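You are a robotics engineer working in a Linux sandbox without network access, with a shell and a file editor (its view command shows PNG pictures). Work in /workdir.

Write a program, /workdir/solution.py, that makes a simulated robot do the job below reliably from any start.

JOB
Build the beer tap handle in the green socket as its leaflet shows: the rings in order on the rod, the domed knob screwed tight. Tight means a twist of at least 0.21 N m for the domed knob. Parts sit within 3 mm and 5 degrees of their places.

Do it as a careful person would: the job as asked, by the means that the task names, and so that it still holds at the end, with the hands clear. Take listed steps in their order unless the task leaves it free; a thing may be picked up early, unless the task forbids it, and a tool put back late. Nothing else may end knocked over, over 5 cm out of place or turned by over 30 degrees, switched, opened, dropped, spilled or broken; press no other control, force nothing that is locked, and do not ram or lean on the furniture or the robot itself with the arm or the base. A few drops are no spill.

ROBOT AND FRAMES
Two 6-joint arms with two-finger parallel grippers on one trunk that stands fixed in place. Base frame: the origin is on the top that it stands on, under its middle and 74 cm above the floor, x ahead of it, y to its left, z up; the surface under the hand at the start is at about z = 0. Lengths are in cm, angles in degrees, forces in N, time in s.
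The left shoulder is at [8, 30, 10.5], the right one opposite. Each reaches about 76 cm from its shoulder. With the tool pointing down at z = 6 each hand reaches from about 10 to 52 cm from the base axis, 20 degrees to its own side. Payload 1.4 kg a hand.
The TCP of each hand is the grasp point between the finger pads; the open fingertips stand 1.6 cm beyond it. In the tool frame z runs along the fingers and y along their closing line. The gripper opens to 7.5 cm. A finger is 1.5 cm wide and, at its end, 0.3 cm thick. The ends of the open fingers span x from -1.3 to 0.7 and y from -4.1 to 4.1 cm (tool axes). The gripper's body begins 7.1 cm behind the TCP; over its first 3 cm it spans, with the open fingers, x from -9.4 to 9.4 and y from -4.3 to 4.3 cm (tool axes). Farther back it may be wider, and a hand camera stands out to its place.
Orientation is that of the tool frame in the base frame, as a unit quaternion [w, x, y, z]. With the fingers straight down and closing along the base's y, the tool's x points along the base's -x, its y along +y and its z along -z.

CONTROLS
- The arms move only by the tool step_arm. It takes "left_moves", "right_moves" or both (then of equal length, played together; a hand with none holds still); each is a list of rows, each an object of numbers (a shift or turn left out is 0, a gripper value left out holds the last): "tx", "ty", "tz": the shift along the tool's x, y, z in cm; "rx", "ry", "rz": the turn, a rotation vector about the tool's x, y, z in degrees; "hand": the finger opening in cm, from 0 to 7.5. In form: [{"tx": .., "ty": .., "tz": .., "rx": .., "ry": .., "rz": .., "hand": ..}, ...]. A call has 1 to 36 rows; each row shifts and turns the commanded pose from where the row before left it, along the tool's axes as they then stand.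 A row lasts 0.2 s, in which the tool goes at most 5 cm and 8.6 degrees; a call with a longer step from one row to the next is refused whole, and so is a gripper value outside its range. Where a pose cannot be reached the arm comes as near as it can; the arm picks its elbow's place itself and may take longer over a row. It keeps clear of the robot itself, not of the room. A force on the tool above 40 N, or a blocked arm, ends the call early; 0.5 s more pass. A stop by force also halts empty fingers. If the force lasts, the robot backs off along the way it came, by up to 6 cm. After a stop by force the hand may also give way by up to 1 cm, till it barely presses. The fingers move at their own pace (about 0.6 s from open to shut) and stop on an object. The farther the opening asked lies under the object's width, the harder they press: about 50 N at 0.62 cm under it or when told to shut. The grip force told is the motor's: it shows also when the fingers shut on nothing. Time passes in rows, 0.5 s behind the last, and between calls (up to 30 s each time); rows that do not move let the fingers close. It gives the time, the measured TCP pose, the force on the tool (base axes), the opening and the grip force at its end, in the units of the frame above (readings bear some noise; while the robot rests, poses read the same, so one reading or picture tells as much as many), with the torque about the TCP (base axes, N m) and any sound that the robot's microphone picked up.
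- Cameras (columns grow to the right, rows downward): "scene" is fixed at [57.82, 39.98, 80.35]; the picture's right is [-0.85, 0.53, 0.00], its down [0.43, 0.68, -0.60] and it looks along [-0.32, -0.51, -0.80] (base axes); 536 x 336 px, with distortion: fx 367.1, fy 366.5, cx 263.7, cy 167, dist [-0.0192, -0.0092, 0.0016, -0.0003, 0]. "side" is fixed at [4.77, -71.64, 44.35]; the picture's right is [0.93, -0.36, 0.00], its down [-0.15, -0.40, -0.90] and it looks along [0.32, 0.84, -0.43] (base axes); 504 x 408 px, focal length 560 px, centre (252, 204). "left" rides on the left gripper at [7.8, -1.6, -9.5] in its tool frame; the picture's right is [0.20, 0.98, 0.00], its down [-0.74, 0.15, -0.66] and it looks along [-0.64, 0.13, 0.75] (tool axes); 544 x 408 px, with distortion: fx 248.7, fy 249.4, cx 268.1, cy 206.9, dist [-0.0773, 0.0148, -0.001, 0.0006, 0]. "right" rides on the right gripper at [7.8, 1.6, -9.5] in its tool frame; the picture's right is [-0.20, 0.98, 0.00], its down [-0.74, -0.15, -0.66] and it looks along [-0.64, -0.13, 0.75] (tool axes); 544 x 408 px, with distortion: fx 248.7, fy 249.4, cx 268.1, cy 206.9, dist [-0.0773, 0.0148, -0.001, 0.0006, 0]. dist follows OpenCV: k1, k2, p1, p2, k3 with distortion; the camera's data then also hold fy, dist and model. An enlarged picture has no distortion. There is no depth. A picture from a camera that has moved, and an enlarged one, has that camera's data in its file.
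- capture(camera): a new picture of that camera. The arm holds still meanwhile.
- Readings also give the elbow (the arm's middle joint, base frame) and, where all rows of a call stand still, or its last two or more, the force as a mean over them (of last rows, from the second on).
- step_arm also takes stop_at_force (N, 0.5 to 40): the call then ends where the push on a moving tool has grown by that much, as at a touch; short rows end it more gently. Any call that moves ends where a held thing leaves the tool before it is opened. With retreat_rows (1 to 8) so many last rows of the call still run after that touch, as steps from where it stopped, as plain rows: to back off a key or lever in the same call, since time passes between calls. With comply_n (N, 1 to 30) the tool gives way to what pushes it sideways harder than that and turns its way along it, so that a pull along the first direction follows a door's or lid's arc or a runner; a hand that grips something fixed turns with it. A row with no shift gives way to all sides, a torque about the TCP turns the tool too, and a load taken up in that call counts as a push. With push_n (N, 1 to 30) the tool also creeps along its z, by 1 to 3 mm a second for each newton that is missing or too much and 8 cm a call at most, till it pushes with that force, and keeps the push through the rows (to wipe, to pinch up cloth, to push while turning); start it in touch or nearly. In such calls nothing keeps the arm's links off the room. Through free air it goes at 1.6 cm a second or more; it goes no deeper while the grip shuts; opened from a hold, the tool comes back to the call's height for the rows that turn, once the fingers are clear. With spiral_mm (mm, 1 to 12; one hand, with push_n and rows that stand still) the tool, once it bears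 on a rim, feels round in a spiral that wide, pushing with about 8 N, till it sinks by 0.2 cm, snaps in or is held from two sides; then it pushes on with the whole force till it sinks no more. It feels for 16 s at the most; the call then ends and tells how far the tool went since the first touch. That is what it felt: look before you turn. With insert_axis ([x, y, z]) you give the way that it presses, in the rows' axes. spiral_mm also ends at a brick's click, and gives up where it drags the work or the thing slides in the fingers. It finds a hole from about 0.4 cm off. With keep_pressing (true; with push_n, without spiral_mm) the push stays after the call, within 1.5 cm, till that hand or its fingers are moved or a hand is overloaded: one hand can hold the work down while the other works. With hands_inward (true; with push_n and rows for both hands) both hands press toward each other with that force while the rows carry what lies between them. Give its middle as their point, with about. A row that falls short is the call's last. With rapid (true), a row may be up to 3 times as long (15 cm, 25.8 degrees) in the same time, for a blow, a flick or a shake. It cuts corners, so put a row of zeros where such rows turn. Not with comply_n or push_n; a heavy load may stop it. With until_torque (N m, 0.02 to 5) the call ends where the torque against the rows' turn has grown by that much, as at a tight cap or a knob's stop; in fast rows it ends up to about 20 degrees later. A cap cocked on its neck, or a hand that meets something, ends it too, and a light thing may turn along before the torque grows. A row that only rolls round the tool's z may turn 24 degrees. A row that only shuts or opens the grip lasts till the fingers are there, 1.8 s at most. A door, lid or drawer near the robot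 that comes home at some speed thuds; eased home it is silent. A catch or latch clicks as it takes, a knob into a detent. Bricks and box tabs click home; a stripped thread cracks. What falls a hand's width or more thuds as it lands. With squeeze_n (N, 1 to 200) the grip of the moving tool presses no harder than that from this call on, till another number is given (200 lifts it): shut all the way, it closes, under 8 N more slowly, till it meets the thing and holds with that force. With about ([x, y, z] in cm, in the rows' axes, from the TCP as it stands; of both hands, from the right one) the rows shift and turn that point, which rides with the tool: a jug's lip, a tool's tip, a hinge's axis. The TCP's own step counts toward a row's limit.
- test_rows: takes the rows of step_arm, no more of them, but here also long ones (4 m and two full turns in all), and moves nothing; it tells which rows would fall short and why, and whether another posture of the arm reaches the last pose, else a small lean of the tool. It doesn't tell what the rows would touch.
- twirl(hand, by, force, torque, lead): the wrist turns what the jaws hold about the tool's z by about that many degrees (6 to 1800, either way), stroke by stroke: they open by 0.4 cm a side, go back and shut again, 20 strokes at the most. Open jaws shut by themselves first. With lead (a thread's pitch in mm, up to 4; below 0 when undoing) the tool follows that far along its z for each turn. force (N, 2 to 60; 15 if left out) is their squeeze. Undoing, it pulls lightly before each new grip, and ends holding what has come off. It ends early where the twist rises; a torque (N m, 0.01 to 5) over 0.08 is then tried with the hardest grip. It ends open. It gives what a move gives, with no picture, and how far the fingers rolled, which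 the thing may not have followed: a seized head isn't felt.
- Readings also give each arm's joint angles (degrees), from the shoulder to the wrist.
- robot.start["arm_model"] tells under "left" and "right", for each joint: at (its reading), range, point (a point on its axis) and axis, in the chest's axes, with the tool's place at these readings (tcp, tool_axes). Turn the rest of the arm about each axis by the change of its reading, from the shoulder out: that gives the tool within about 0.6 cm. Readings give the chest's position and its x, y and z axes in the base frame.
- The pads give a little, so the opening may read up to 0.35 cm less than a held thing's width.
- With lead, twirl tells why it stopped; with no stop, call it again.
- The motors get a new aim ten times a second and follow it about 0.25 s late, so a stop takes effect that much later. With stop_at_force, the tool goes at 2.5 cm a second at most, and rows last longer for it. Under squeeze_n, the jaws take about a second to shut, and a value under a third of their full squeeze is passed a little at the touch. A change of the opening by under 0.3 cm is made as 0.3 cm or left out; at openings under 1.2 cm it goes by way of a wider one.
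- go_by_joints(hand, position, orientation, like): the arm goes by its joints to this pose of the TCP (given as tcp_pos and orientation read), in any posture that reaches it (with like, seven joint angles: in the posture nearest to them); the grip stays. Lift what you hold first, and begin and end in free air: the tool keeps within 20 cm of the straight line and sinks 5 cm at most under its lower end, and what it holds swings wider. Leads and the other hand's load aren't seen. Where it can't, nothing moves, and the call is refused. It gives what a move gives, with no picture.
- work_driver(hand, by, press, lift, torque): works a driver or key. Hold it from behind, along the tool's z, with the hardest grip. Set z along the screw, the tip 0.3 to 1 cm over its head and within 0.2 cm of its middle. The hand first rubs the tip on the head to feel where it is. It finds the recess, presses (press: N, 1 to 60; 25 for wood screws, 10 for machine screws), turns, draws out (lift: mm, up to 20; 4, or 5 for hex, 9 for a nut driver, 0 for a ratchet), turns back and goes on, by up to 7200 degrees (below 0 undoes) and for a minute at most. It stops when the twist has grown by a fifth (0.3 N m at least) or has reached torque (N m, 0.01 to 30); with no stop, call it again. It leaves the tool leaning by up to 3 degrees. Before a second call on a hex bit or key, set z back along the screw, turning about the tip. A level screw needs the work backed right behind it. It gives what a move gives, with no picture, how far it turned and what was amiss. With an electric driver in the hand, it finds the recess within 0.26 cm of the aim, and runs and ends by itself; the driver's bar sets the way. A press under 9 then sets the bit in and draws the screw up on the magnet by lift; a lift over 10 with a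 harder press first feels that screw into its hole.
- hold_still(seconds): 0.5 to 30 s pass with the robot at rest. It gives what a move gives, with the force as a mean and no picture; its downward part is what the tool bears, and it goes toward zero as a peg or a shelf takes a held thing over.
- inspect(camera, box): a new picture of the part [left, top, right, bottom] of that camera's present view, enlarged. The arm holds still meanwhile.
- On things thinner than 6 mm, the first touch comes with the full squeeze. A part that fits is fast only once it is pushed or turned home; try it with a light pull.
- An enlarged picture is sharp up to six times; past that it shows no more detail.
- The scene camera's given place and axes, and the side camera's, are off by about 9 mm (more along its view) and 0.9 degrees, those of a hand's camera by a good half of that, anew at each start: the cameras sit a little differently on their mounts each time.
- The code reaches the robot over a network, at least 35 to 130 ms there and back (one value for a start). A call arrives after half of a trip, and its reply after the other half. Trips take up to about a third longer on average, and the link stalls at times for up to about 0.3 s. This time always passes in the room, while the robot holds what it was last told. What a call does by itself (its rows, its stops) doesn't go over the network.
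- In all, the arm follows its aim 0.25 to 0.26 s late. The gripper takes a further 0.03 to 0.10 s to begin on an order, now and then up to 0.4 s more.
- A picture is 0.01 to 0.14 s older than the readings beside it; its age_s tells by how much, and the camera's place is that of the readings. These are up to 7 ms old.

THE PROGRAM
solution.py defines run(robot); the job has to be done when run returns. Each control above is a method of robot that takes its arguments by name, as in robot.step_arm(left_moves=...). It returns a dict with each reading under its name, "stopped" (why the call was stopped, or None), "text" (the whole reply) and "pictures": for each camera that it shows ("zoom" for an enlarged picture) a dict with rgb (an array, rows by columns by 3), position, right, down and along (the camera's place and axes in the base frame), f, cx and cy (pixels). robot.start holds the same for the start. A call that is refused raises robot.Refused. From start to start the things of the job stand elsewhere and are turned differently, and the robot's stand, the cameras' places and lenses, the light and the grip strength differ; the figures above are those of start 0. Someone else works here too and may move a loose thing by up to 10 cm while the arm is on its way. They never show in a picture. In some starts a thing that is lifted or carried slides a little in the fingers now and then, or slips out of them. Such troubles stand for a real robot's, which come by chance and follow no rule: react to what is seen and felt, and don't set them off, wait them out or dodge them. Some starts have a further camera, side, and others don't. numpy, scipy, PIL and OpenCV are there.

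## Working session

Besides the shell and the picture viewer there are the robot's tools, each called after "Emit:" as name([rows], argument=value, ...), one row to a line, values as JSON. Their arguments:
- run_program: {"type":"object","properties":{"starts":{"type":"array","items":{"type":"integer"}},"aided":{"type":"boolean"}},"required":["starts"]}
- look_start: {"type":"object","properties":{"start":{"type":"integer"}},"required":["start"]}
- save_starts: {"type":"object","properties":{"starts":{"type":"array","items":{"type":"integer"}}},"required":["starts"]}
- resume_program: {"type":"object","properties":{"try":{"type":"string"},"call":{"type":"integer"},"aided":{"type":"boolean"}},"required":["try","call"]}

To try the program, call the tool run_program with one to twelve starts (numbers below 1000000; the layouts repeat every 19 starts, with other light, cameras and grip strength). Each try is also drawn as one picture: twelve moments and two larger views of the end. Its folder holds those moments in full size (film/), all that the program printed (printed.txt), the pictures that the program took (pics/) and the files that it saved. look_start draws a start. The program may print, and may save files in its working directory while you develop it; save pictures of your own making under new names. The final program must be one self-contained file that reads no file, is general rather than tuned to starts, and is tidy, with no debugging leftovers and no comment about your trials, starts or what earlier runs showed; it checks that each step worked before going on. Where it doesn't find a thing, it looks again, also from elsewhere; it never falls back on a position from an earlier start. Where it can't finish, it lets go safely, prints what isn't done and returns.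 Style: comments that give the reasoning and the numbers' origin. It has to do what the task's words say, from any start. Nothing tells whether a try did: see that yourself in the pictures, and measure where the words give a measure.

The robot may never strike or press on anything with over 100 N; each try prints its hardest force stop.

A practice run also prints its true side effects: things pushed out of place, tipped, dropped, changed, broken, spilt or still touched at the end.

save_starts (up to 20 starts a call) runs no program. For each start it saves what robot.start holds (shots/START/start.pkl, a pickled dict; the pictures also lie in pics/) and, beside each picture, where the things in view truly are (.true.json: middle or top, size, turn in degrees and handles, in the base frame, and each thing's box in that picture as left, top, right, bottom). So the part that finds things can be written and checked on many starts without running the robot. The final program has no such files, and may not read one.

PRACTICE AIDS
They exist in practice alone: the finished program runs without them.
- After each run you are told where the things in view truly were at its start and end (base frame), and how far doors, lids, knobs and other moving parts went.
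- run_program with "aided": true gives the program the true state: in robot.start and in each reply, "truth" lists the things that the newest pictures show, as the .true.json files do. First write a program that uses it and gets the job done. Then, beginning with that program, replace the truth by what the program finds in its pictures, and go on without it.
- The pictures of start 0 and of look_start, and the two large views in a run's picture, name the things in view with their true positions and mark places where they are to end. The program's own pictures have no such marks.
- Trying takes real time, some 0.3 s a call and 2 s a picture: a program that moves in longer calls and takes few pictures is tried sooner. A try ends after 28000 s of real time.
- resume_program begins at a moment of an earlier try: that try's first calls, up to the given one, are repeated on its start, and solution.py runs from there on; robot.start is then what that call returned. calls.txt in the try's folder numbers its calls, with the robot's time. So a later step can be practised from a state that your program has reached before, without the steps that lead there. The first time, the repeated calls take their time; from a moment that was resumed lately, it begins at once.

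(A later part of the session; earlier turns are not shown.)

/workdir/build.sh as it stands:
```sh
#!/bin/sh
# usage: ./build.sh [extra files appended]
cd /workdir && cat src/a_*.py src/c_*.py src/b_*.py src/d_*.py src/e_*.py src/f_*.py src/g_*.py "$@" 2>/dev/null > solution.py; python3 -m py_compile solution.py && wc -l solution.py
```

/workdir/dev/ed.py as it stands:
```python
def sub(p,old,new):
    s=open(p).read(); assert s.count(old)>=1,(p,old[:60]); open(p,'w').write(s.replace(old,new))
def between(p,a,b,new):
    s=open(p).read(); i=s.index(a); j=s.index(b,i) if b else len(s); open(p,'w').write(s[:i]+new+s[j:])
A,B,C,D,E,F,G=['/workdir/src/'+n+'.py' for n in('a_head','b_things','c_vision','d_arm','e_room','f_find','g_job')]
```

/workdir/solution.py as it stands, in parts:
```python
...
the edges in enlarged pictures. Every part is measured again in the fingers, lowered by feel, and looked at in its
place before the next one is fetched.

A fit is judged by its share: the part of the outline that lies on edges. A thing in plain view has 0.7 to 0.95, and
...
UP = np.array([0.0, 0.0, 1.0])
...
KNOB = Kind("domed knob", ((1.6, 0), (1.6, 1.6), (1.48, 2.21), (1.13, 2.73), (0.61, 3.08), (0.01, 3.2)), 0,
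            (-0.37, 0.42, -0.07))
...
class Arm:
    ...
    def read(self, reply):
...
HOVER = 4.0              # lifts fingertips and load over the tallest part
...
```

View /workdir/pics/a.png

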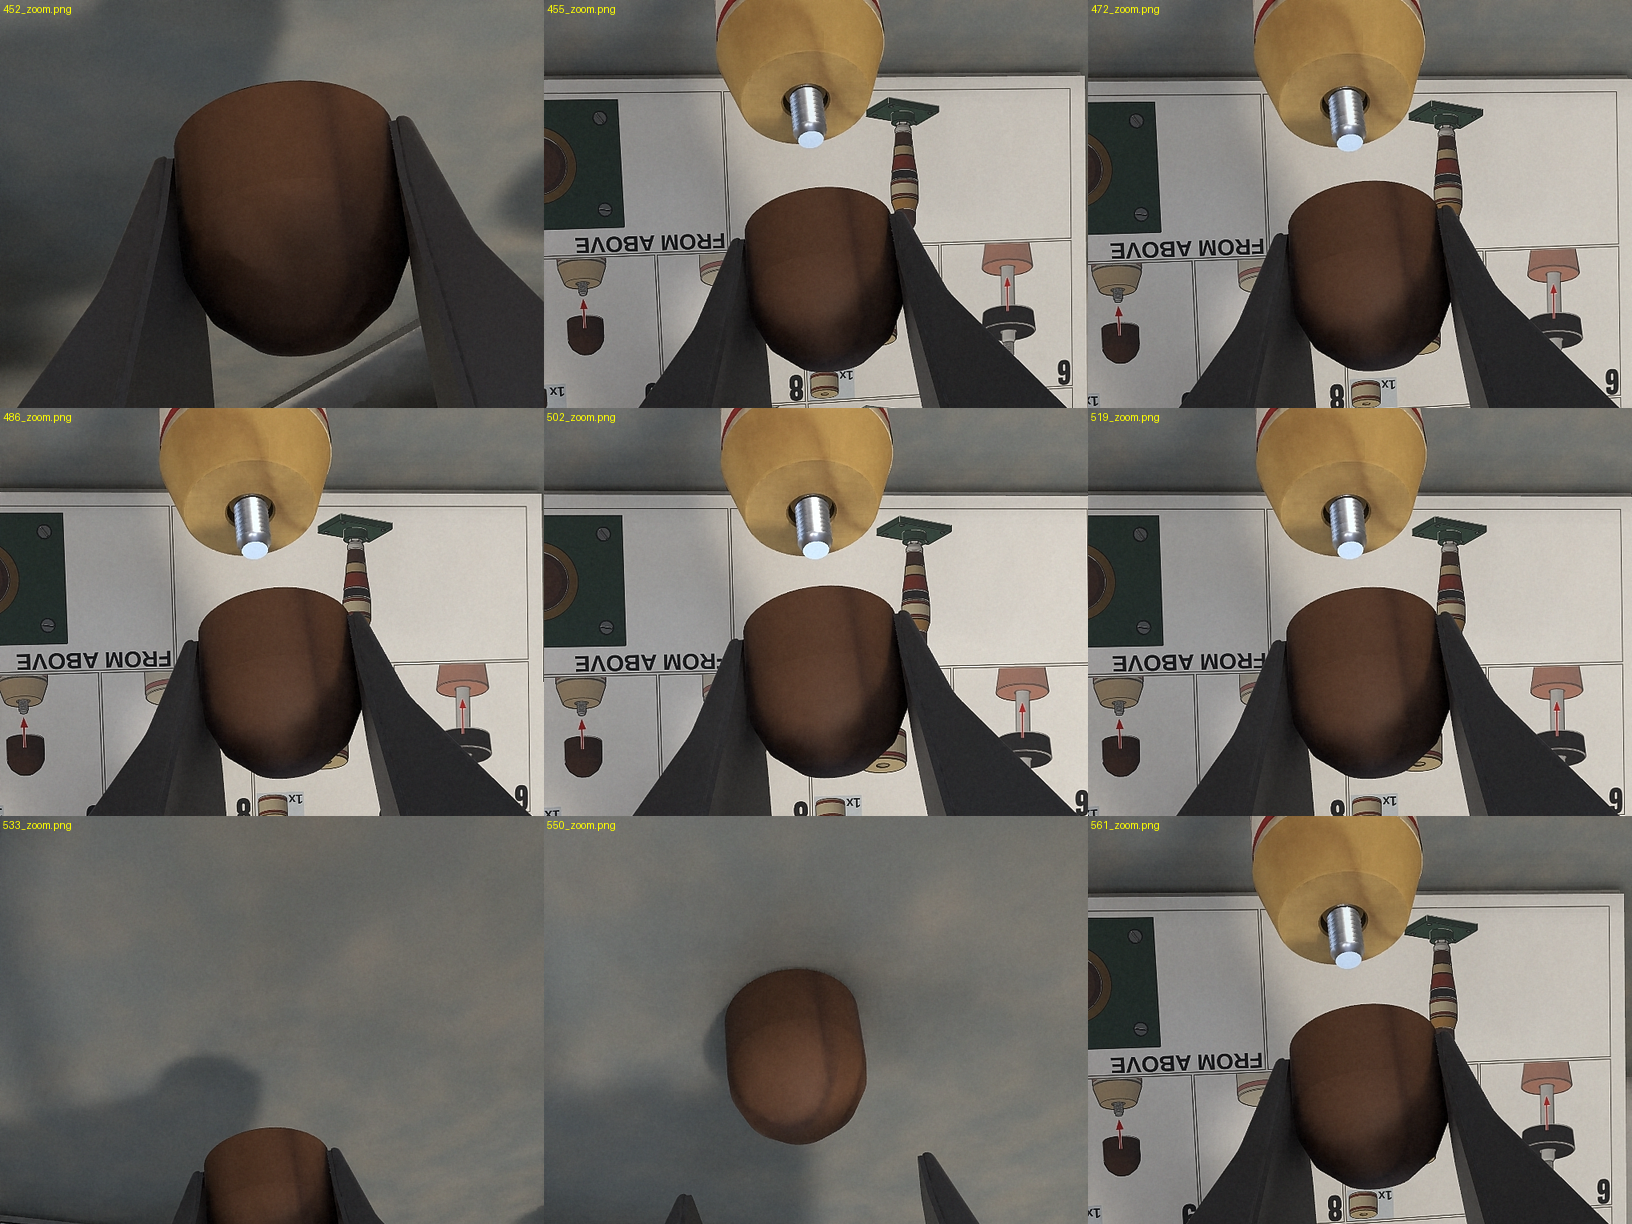

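```bash
cd /workdir && for f in runs/0[3-7]*/trace.txt; do awk -v f=$f '/ tip domed/{t=$0; on=1; s=""} on&&/sink/{s=s" "$2} on&&/knob h/{print substr(f,6,12), s, "|", substr(t,index(t,"domed")+6,50); exit}' $f; done | tail -40; ./build.sh dev/dbg.py
```

```text
030_start77/  0.90 | 0.89 lean 0.0 yaw 24 at [-0.08  0.05 17.39]
030_start79/  0.76 | 0.83 lean 0.0 yaw 23 at [ 0.16 -0.03 17.41]
030_start80/  0.91 | 0.86 lean 0.0 yaw 43 at [ 0.01 -0.12 17.39]
030_start91/  0.40 0.79 | 0.75 lean 0.0 yaw 4 at [-0.12  0.03 17.39]
030_start94/  0.83 | 0.80 lean 0.0 yaw 33 at [-0.04  0.07 17.4 ]
030_start96/  0.70 | 0.78 lean 0.0 yaw 25 at [ 0.07 -0.16 17.4 ]
032_start100  0.81 | 0.91 lean 0.0 yaw 27 at [-0.09  0.03 17.39]
032_start101  0.83 | 0.80 lean 0.0 yaw 39 at [-0.01  0.   17.4 ]
032_start102  0.74 | 0.75 lean 0.0 yaw 33 at [ 0.07 -0.08 17.41]
032_start104  0.73 | 0.86 lean 0.0 yaw 18 at [ 0.01 -0.09 17.4 ]
032_start105  0.82 | 0.91 lean 0.0 yaw 39 at [ 0.05  0.11 17.41]
032_start106  0.82 | 0.91 lean 0.0 yaw 45 at [-0.1  -0.06 17.38]
032_start107  0.76 | 0.84 lean 0.0 yaw 34 at [ 0.04 -0.07 17.4 ]
032_start108  0.77 | 0.89 lean 0.0 yaw 37 at [ 0.02 -0.05 17.4 ]
032_start97/  0.84 | 0.84 lean 0.0 yaw 39 at [ 0.1  -0.03 17.41]
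032_start98/  0.77 | 0.81 lean 0.0 yaw 18 at [-0.01 -0.06 17.4 ]
047_start103  0.69 | 0.89 lean 0.0 yaw 40 at [-0.05 -0.02 17.39]
047_start109  0.80 | 0.89 lean 0.0 yaw 39 at [-0.06 -0.08 17.39]
047_start110  0.84 | 0.88 lean 0.1 yaw 18 at [-0.04 -0.12 17.39]
047_start99/  0.85 | 0.88 lean 0.0 yaw 42 at [-0.01 -0.13 17.39]
048_start104  0.73 | 0.81 lean 0.0 yaw 18 at [-0.01  0.02 17.4 ]
048_start109  0.75 | 0.84 lean 0.0 yaw 39 at [ 0.   -0.09 17.39]
049_start100  0.85 | 0.89 lean 0.0 yaw 28 at [-0.04  0.02 17.39]
049_start104  0.78 | 0.84 lean 0.1 yaw 18 at [ 0.01 -0.11 17.4 ]
049_start107  0.87 | 0.89 lean 0.0 yaw 34 at [-0.01 -0.04 17.39]
056_start112  0.74 | 0.83 lean 0.0 yaw 48 at [ 0.02  0.04 17.41]
056_start119  0.78 | 0.86 lean 0.0 yaw 28 at [-0.06  0.05 17.39]
056_start120  0.68 | 0.84 lean 0.0 yaw 38 at [-0.01 -0.14 17.39]
056_start121  0.87 | 0.89 lean 0.0 yaw 32 at [-0.02 -0.09 17.39]
060_start129  0.83 | 0.81 lean 0.0 yaw 18 at [-0.09 -0.02 17.39]
070_start101  0.85 | 0.84 lean 0.0 yaw 44 at [-0.16  0.03 17.39]
2115 solution.py
```

Emit:
run_program(starts=[148], aided=true)

```text
start 148: the program ran to its end; ended at 783 s after 618 calls; force stops 0; side effects: none; picture: runs/071_start148/film.png
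truly, at the start (base frame, cm): core rod middle [43.0, -32.1, 8.6], turned -72.0 degrees; brown foot ring middle [32.1, -4.8, 1.1], turned 115.0 degrees; pale ring middle [48.1, -25.3, 0.8], turned -103.0 degrees; red cone ring middle [40.2, 0.8, 1.2], turned 52.0 degrees; black ring middle [44.4, -9.0, 0.8], turned 143.0 degrees; label barrel middle [22.3, -26.1, 1.5], turned 43.0 degrees; oak shoulder ring middle [27.7, -38.0, 0.8], turned -174.0 degrees; domed knob middle [48.4, 10.1, 1.6], turned -78.0 degrees; black thumb nut middle [37.5, 36.0, 12.5], turned -90.0 degrees; clamp washer middle [37.5, 36.0, 10.7], turned 90.0 degrees; worn sleeve middle [37.5, 36.0, 6.2], turned 90.0 degrees; red sleeve middle [34.5, 23.0, 3.8], turned 90.0 degrees; wide green sleeve middle [41.5, 14.0, 3.8], turned 90.0 degrees; leaflet middle [61.9, 36.0, 13.3], turned -90.0 degrees; leaflet middle [62.1, -21.3, 13.3], turned -88.0 degrees; pale slat middle [21.9, -55.6, 2.3], turned 0.0 degrees
truly, at the end (base frame, cm): core rod middle [37.5, -20.0, 9.2], turned -33.0 degrees; brown foot ring middle [37.5, -20.0, 5.1], turned 86.0 degrees; pale ring middle [37.4, -20.0, 7.0], turned -99.0 degrees; red cone ring middle [37.5, -20.0, 9.0], turned 24.0 degrees; black ring middle [37.5, -20.0, 10.9], turned 128.0 degrees; label barrel middle [37.4, -20.0, 13.2], turned 76.0 degrees; oak shoulder ring middle [37.5, -20.0, 15.5], turned -145.0 degrees; domed knob middle [37.5, -20.0, 17.9], turned -84.0 degrees; black thumb nut middle [37.5, 36.0, 12.5], turned -90.0 degrees; clamp washer middle [37.5, 36.0, 10.7], turned 90.0 degrees; worn sleeve middle [37.5, 36.0, 6.2], turned 90.0 degrees; red sleeve middle [34.5, 23.0, 3.8], turned 90.0 degrees; pale slat middle [21.9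, -55.6, 2.3], turned 0.0 degrees; pale slat middle [21.9, -59.8, 2.3], turned 0.0 degrees; wide green sleeve middle [41.5, 14.0, 3.8], turned 90.0 degrees; pale slat middle [21.9, -64.0, 2.3], turned 0.0 degrees
[612 777s] The knob is tight: 0.39 N m, where 0.21 are asked.
[616 781s] The tap handle is built. cpu 15
```

```bash
cd /workdir && grep -A14 " in hand domed" runs/071_start148/trace.txt | cut -c1-170 | tail -50; echo; grep " tip \| in hand" runs/071_start148/trace.txt | cut -c1-150
```

```text
[380 v74 l] in hand domed 0.88 lean 0.6 yaw -65 at [ 9.81 30.13  4.25] err [-0.14 -0.44 -0.05] t0
[380 387s] -- put_down left domed knob 
[383 v75 l] recognise domed 0.00 lean 0.0 yaw -0 odd 0.1 at [ 6.74 19.88  0.  ] err [ 2.5  -2.17 -4.2 ] t1
   sink 0.65 of 0.30..1.80 F[ 3.2 -1.7  5.1]
[391 399s] -- search   12
[397 v76 r] recognise domed 0.89 lean 0.0 yaw -0 odd 0.9 at [ 4.17 22.01 -0.07] err [-0.08  0.15 -0.07] t0
[397 411s] -- pick right domed knob  43 25
   sink 0.39 of 0.50..0.50 F[2.8 2.3 1.1]
[406 v77 r] in hand domed 0.84 lean 0.4 yaw 43 at [ 3.97 21.85  3.71] err [-0.1   0.1   0.01] t1
[409 v78 r] in hand domed 0.88 lean 0.3 yaw 18 at [ 0.15 -0.19 19.81] err [0.03 0.01 0.01] t1
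[409 v78 r] tip domed 0.91 lean 0.0 yaw 19 at [-0.04 -0.05 17.39]
   sink 0.49 of 0.00..1.50 F[2.4 1.3 6. ]
[425 v79 r] in hand domed 0.88 lean 0.3 yaw 19 at [ 0.01  0.01 19.65] err [ 0.    0.01 -0.05] t1
[425 v79 r] tip domed 0.84 lean 0.0 yaw 19 at [-0.03 -0.01 17.39]
   sink 0.84 of 0.00..1.50 F[2.8 0.7 4.6]
[435] knob h 16.98 T 0.10 F [-3.7 -2.8 -4.2] w 3.11
[441] knob h 16.94 T 0.08 F [-3.6 -2.3  0.5] w 3.11
[447] knob h 16.90 T 0.10 F [-2.9 -2.3  0.6] w 3.11
[454] knob h 16.87 T 0.08 F [-0.5 -1.2  0.7] w 3.15
[459] knob h 16.83 T 0.06 F [-2.2 -2.5 -0.2] w 3.11
[465] knob h 16.79 T 0.09 F [-2.8 -2.7  0.8] w 3.11
[472] knob h 16.75 T 0.09 F [-3.3 -1.8  0.4] w 3.15
[478] knob h 16.71 T 0.08 F [-1.3 -0.8 -0.4] w 3.11
[485] knob h 16.68 T 0.09 F [-2.8 -0.9  0.5] w 3.11
[491] knob h 16.64 T 0.09 F [-1.8 -1.3  0.5] w 3.15
[498] knob h 16.60 T 0.09 F [-3.5 -2.   0.1] w 3.11
[505] knob h 16.56 T 0.06 F [-3.1 -2.1 -0.2] w 3.11

[146 v50 r] in hand brown 0.85 lean 0.9 yaw 46 at [-5.89 15.04  4.24] err [ 0.01  0.02 -0.06] t0
[149 v51 r] in hand brown 0.93 lean 0.2 yaw 18 at [-0.03 -0.27 19.69] err [-0.04  0.03 -0.01] t1
[149 v51 r] tip brown 0.98 lean 0.1 yaw 19 at [-0.02 -0.03 17.39]
[187 v54 r] in hand pale  0.82 lean 0.5 yaw 13 at [10.7  -4.63  3.54] err [ 0.03 -0.    0.04] t1
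[190 v55 r] in hand pale  0.91 lean 0.4 yaw 18 at [-0.07 -0.18 19.62] err [-0.08  0.13 -0.08] t1
[190 v55 r] tip pale  0.97 lean 0.0 yaw 19 at [-0.08  0.1  17.39]
[224 v58 r] in hand red c 0.84 lean 0.1 yaw 44 at [ 1.86 20.98  3.74] err [-0.02  0.01  0.04] t0
[227 v59 r] in hand red c 0.93 lean 0.1 yaw 18 at [-0.01 -0.26 19.67] err [-0.02  0.04 -0.03] t1
[227 v59 r] tip red c 1.00 lean 0.1 yaw 19 at [-0.03 -0.02 17.39]
[262 v62 r] in hand black 0.91 lean 0.1 yaw 30 at [ 6.32 11.37  3.87] err [-0.    0.05  0.02] t0
[265 v63 r] in hand black 0.94 lean 0.4 yaw 18 at [ 0.09 -0.05 19.58] err [ 0.08  0.05 -0.07] t0
[265 v63 r] tip black 0.97 lean 0.1 yaw 19 at [-0.04 -0.01 17.39]
[302 v66 r] in hand label 0.89 lean 0.6 yaw -17 at [-15.17  -6.57   4.06] err [-0.09  0.06  0.06] t0
[305 v67 r] in hand label 0.94 lean 0.5 yaw 19 at [-0.13 -0.05 19.37] err [-0.11 -0.05 -0.03] t1
[305 v67 r] tip label 0.97 lean 0.1 yaw 19 at [-0.05 -0.03 17.39]
[343 v70 r] in hand oak s 0.79 lean 0.1 yaw -20 at [ -9.04 -18.27   4.61] err [0.03 0.06 0.01] t0
[346 v71 r] in hand oak s 0.87 lean 0.2 yaw 19 at [-0.03 -0.04 19.61] err [-0.04  0.16  0.01] t1
[346 v71 r] tip oak s 0.94 lean 0.1 yaw 18 at [-0.07  0.13 17.39]
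[380 v74 l] in hand domed 0.88 lean 0.6 yaw -65 at [ 9.81 30.13  4.25] err [-0.14 -0.44 -0.05] t0
[406 v77 r] in hand domed 0.84 lean 0.4 yaw 43 at [ 3.97 21.85  3.71] err [-0.1   0.1   0.01] t1
[409 v78 r] in hand domed 0.88 lean 0.3 yaw 18 at [ 0.15 -0.19 19.81] err [0.03 0.01 0.01] t1
[409 v78 r] tip domed 0.91 lean 0.0 yaw 19 at [-0.04 -0.05 17.39]
[425 v79 r] in hand domed 0.88 lean 0.3 yaw 19 at [ 0.01  0.01 19.65] err [ 0.    0.01 -0.05] t1
[425 v79 r] tip domed 0.84 lean 0.0 yaw 19 at [-0.03 -0.01 17.39]
```

```bash
cd /workdir && python3 final.py && diff dev/solution_067.py solution.py | grep -v '^<' | cut -c1-125
```

```text
2020 lines
335a336,340
>     lean, rise, yaws, seat = 0, 0, (0,), Pose(np.zeros(3), EYE)        # see Fallen
> 
>     @property
>     def part(self):
>         return self
363a369,372
>     def patch(self):
>         """Points on its top, between bore and rim, that show its colour."""
>         return arc(self.height * UP * (1 if self.bore else 0.8), 0.95, 24)[:, :3]
> 
366a376,413
>     def fallen(self):
>         """The other ways in which it can come to rest. The two ends look much alike, so each is tried on its own."""
>         (foot, _), (top, length) = self.wall[:2]
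>         lean = 90 + np.degrees(np.arctan2(foot - top, length))
>         on_its_side = [Fallen(self, lean, range(start, start + 180, 15)) for start in (0, 180)]
>         return on_its_side + ([Fallen(self, 180)] if self.bore else [])        # the knob rolls off its dome
> 
> 
> class Fallen:
>     """Stands in for the Kind of a part whose top leans towards x by some degrees. Its yaw is sought among yaws.
> 
>     The origin lies on the table under the middle of the widest circle, by which the fingers hold it.
>     """
>     tapers = False
> 
>     def __init__(self, part, lean, yaws=(0,)):
>         self.part, self.lean, self.yaws = part, lean, yaws
>         self.name, self.radius, self.colour = part.name, part.radius, part.colour
>         waist, turn = np.mean([z for r, z in part.wall if r == part.radius]) * UP, rot([0, np.radians(lean), 0])
>         heights = ((part.corners() - waist) @ turn.T)[:, 2]
>         self.seat = Pose(-turn @ waist - heights.min() * UP, turn)             # the pose of the part itself
>         self.height = np.ptp(heights)
>         self.rise = max(-heights.min() - 1, 0)                                 # how much higher it is gripped
> 
>     def corners(self, count=48):
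>         return self.seat(self.part.corners(count))
> 
>     def outline(self, eye):
>         rows = self.part.outline(self.seat.inverse()(eye))
>         return np.c_[self.seat(rows[:, :3]), rows[:, 3:] @ self.seat.R.T]
> 
>     def patch(self):
>         return self.seat(arc(self.part.height / 2 * UP, 0.95, 24)[:, :3]) * [1, 1, 0] + 0.9 * self.height * UP
> 
>     def box(self, margin):
>         corners = self.corners(8)
>         return grid(*np.c_[corners.min(0) - [margin, margin, 0], corners.max(0) + [margin, margin, 0]])
> 
368a416
> BARREL = Kind("label barrel", ((2.1, 0), (2.1, 3.0)), 0.54, (0.48, 0.2, 0.03), (0.3, 0.6, 2.4, 2.7))
373c421
---
>          BARREL,
378a427,446
> 
> def reads_upright(view, barrel):
>     """Whether the words on the barrel at this pose fit better as they are than turned over; its shape does not tell.
> 
>     They run round it twice, 113 degrees long and 0.7 cm tall. The wall is unrolled at a degree (0.37 mm) to the pixel.
>     """
>     ink = cv2.putText(np.zeros((80, 400), np.uint8), "RED ALE", (10, 60), cv2.FONT_HERSHEY_TRIPLEX, 2, 255, 3)
>     x, y, width, height = cv2.boundingRect(ink)
>     ink = cv2.resize(ink[y:y + height, x:x + width], (113, 19), interpolation=cv2.INTER_AREA)
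>     label = cv2.GaussianBlur(np.float32(np.tile(np.pad(ink, ((9, 9), (0, 180 - 113))), 2)), (0, 0), 1.2)
>     eye = barrel.inverse()(view.pose.p)
>     angles = np.degrees(np.arctan2(eye[1], eye[0])) + np.arange(-56, 56)
>     wall = BARREL.radius * spin(angles)[:, :, 0] + np.linspace(2.04, 0.96, 30)[:, None, None] * UP
>     green = view.sample(view.pixels(barrel(wall)))[..., 1]
>     red_print = green[[0, -1]].mean(0) - green                                 # against the paper over and under it
>     upright, turned = (cv2.matchTemplate(label, seen.copy(), cv2.TM_CCOEFF_NORMED).max()
>                        for seen in (red_print, red_print[::-1, ::-1]))
>     return upright > turned
> 
> 
1014,1015c1082,1084
---
>         self.things = {}                                   # part: (how it rests, pose), for those whose place is known
>         self.last_seen = {}                                # part: where to begin looking for it
>         self.lost = None                                   # a part that has gone astray, and may have fallen over
1136,1138c1205,1208
---
>         for other, old in list(self.things.values()):
>             if np.linalg.norm(old.p - pose.p) < 2.5:
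>                 self.forget(other)
>         self.things[kind.part], self.last_seen[kind.part] = (kind, pose), pose.p
1142c1212
---
>         self.things.pop(kind.part, None)
1146,1147c1216,1218
---
>         """How well this kind fits (1 at best) within reach of the point, and its pose there."""
>         middle = kind.height / 2
>         guesses = [view.set_down(Pose(point - middle * UP, spin(yaw)), middle) for yaw in kind.yaws]
1149,1151c1220,1222
---
>             guesses = [view.set_down(match(view, kind.outline, guesses, slide)[0], middle)]
>         spread = [0.5, 0.5, 0.25, 0.003, 0.003, 0.15 if len(kind.yaws) > 1 else 0.001]
>         pose, share = fit([(view, kind.outline)], guesses[0], spread)
1154,1156c1225,1226
---
>         table = arc(0 * UP, kind.radius + 1.2, 24, near - 2, near + 2)[:, :3]
>         top, table = (np.median(view.sample(view.pixels(pose(points))), 0) for points in (kind.patch(), table))
1158c1228,1236
---
>         score = share - 0.04 * odd - 0.3 * max(abs(pose.p[2]) - 0.5, 0)
>         if kind.part is self.lost is BARREL and not reads_upright(view, pose @ kind.seat):
>             score -= 0.3
>         return score - 0.1 * (kind.part is KNOB and kind.lean > 0), pose       # upright, it may fit that shape as well
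> 
>     def identify(self, view, parts, point, reach):
>         """The score, pose and kind of that one of these parts which fits best."""
>         kinds = parts + (self.lost.fallen() if self.lost in parts else [])
>         return max([(*self.recognise(view, kind, point, reach), kind) for kind in kinds], key=first)
1172,1173c1250
---
>         score, pose, kind = self.identify(view, self.loose, point, 2.8)
1219,1223c1296,1300
---
>     def place_of(self, part):
>         """How and where the part rests. If need be it is sought, first within the 10 cm that someone may move it."""
>         if not self.search(lambda: part in self.things, self.last_seen.get(part, self.socket.p), 12):
>             raise Trouble(f"the {part.name} was not found")
>         return self.things[part]
1306a1384,1389
> def stroke(kind, place, yaw, tilt):
>     """The change of tilt that turns a fallen part, so gripped, towards upright till camera or finger near the table."""
>     forward = tilt < 6 if kind.lean == 180 else abs(wrap(yaw - place.yaw(), 360)) < 90
>     return (48 if forward else -36) - tilt
> 
> 
1338a1422
>             self.lost = kind
1451c1535
---
>                         self.last_seen[kind.part] = foot * [1, 1, 0]
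1653c1737
---
>             return [hold(foot + (GRASP_HEIGHT + kind.rise + rise) * UP, yaw, tilt) for rise in (0, HOVER)]
1656c1740
---
>     def grasp_plans(self, kind, place):
1658,1659c1742,1743
---
>         yaw, merit = self.grasp_plan(self.right, kind, place.p, TILT)
>         if merit > 2.6 and len(self.misses) < 2 and not kind.lean:     # a centimetre of room at an easy posture
1663c1747,1750
---
>             headings = arm.bearing(place.p) + side * np.arange(0, 136, 5)
>             if kind.lean % 180:                                        # on its side, it is taken across its axis
>                 headings = [place.yaw() + 90 + 90 * side]
>             yaw, merit = self.grasp_plan(arm, kind, place.p, tilt, headings)
1665a1753
>                 merit += abs(stroke(kind, place, yaw, tilt)) / 15 if kind.lean else 0.7 * direct
1668c1756
---
>                 plans.append((doubt + abs(tilt - 15) / 100 - merit, arm, yaw, tilt))
1672,1673c1760,1761
---
>     def fetch(self, part):
>         """Gets the part into the right hand, upright and at the working tilt, by way of other spots if need be."""
1676,1691c1764,1785
---
>         for _ in range(8):
>             kind, place = self.place_of(part)
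>             arm, yaw, tilt = self.approach(kind, place)
>             view = arm.look(place(kind.box(2.0)))          # it may have been moved since it was last seen
>             score, pose, seen = self.identify(view, [part], place(kind.height / 2 * UP), 1.5)
>             self.forget(part)
>             if score < 0.5:
>                 continue
>             self.note(seen, pose)
>             turned = wrap(pose.yaw() - place.yaw(), 360)
>             if seen.lean != kind.lean or abs(turned) > 15 or np.linalg.norm((pose.p - place.p)[:2]) > 1.0:
>                 continue
>             self.misses.append((arm, tilt))
>             grip = self.pick(arm, seen, pose.p, yaw + turned, tilt)
>             self.misses.clear()
>             if kind.lean:
>                 self.tip_up(arm, seen, grip, stroke(kind, place, yaw, tilt))
>             elif arm is self.right and tilt == TILT:
>                 return grip
>             else:
>                 self.put_down(arm, part, grip)
>         raise Trouble(f"the {part.name} keeps changing its place")
1693c1787
---
>     def approach(self, kind, place):
1695,1696c1789,1790
---
>         for arm, yaw, tilt in self.grasp_plans(kind, place):
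>             hover, grasp = (hold(place.p + (GRASP_HEIGHT + kind.rise + rise) * UP, yaw, tilt) for rise in (HOVER, 0))
1704c1798
---
>     def pick(self, arm, kind, foot, yaw, tilt):
1709,1710c1803
---
>         above = hold(foot + (GRASP_HEIGHT + kind.rise + 0.5) * UP, yaw, tilt, corner[0] - 0.14 if kind.tapers else None)
1724c1817,1830
---
>         if not kind.lean:
>             return self.in_hand(arm, kind, grip, arm.look((arm.tool() @ grip)(kind.box(0.8))))
>         if arm.width < 1.4 * kind.radius:                  # a fallen part is only set down again, which is done by feel
>             raise Trouble(f"the {kind.name} is not in the fingers")
>         return grip
> 
>     def tip_up(self, arm, kind, grip, degrees):
>         """Sets a fallen part down turned by these degrees, from where it topples onto its side or onto its foot."""
>         before = Fallen(kind.part, np.copysign(kind.lean, degrees))
>         after = Fallen(kind.part, before.lean - degrees)
>         grip = grip @ before.seat @ after.seat.inverse()
>         arm.load, self.held = grip(after.corners(8)), (arm, after, grip)
>         self.put_down(arm, after, grip)
>         self.forget(kind)
```

```bash
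cd /workdir && cat > /tmp/e4.py <<'EOF'
exec(open('/workdir/dev/ed.py').read())
sub(F,'''        return score - 0.1 * (kind.part is KNOB and kind.lean > 0), pose       # upright, it may fit that shape as well
''','''        if kind.part is KNOB and kind.lean:                # it looks round from most sides, so it must fit clearly
            score -= 0.1
        return score, pose
''')
sub(G,'kind.rise + rise) * UP, yaw, tilt) for rise in (0, HOVER)]','kind.rise + lift) * UP, yaw, tilt) for lift in (0, HOVER)]')
sub(G,'kind.rise + rise) * UP, yaw, tilt) for rise in (HOVER, 0))','kind.rise + lift) * UP, yaw, tilt) for lift in (HOVER, 0))')
sub(A,'''place before the next one is fetched.
''','''place before the next one is fetched. A part that slips out is sought again, and stood up if it has fallen over.
''')
EOF
python3 /tmp/e4.py && python3 final.py && md5sum solution.py && cp solution.py dev/solution_072.py && rm -rf dev/src_072 && cp -r src dev/src_072 && grep -n "open(\|trace\|pickle\|truth" solution.py
```

```text
2022 lines
ab807d048f74f96f345d8ddcec38f675  solution.py
```

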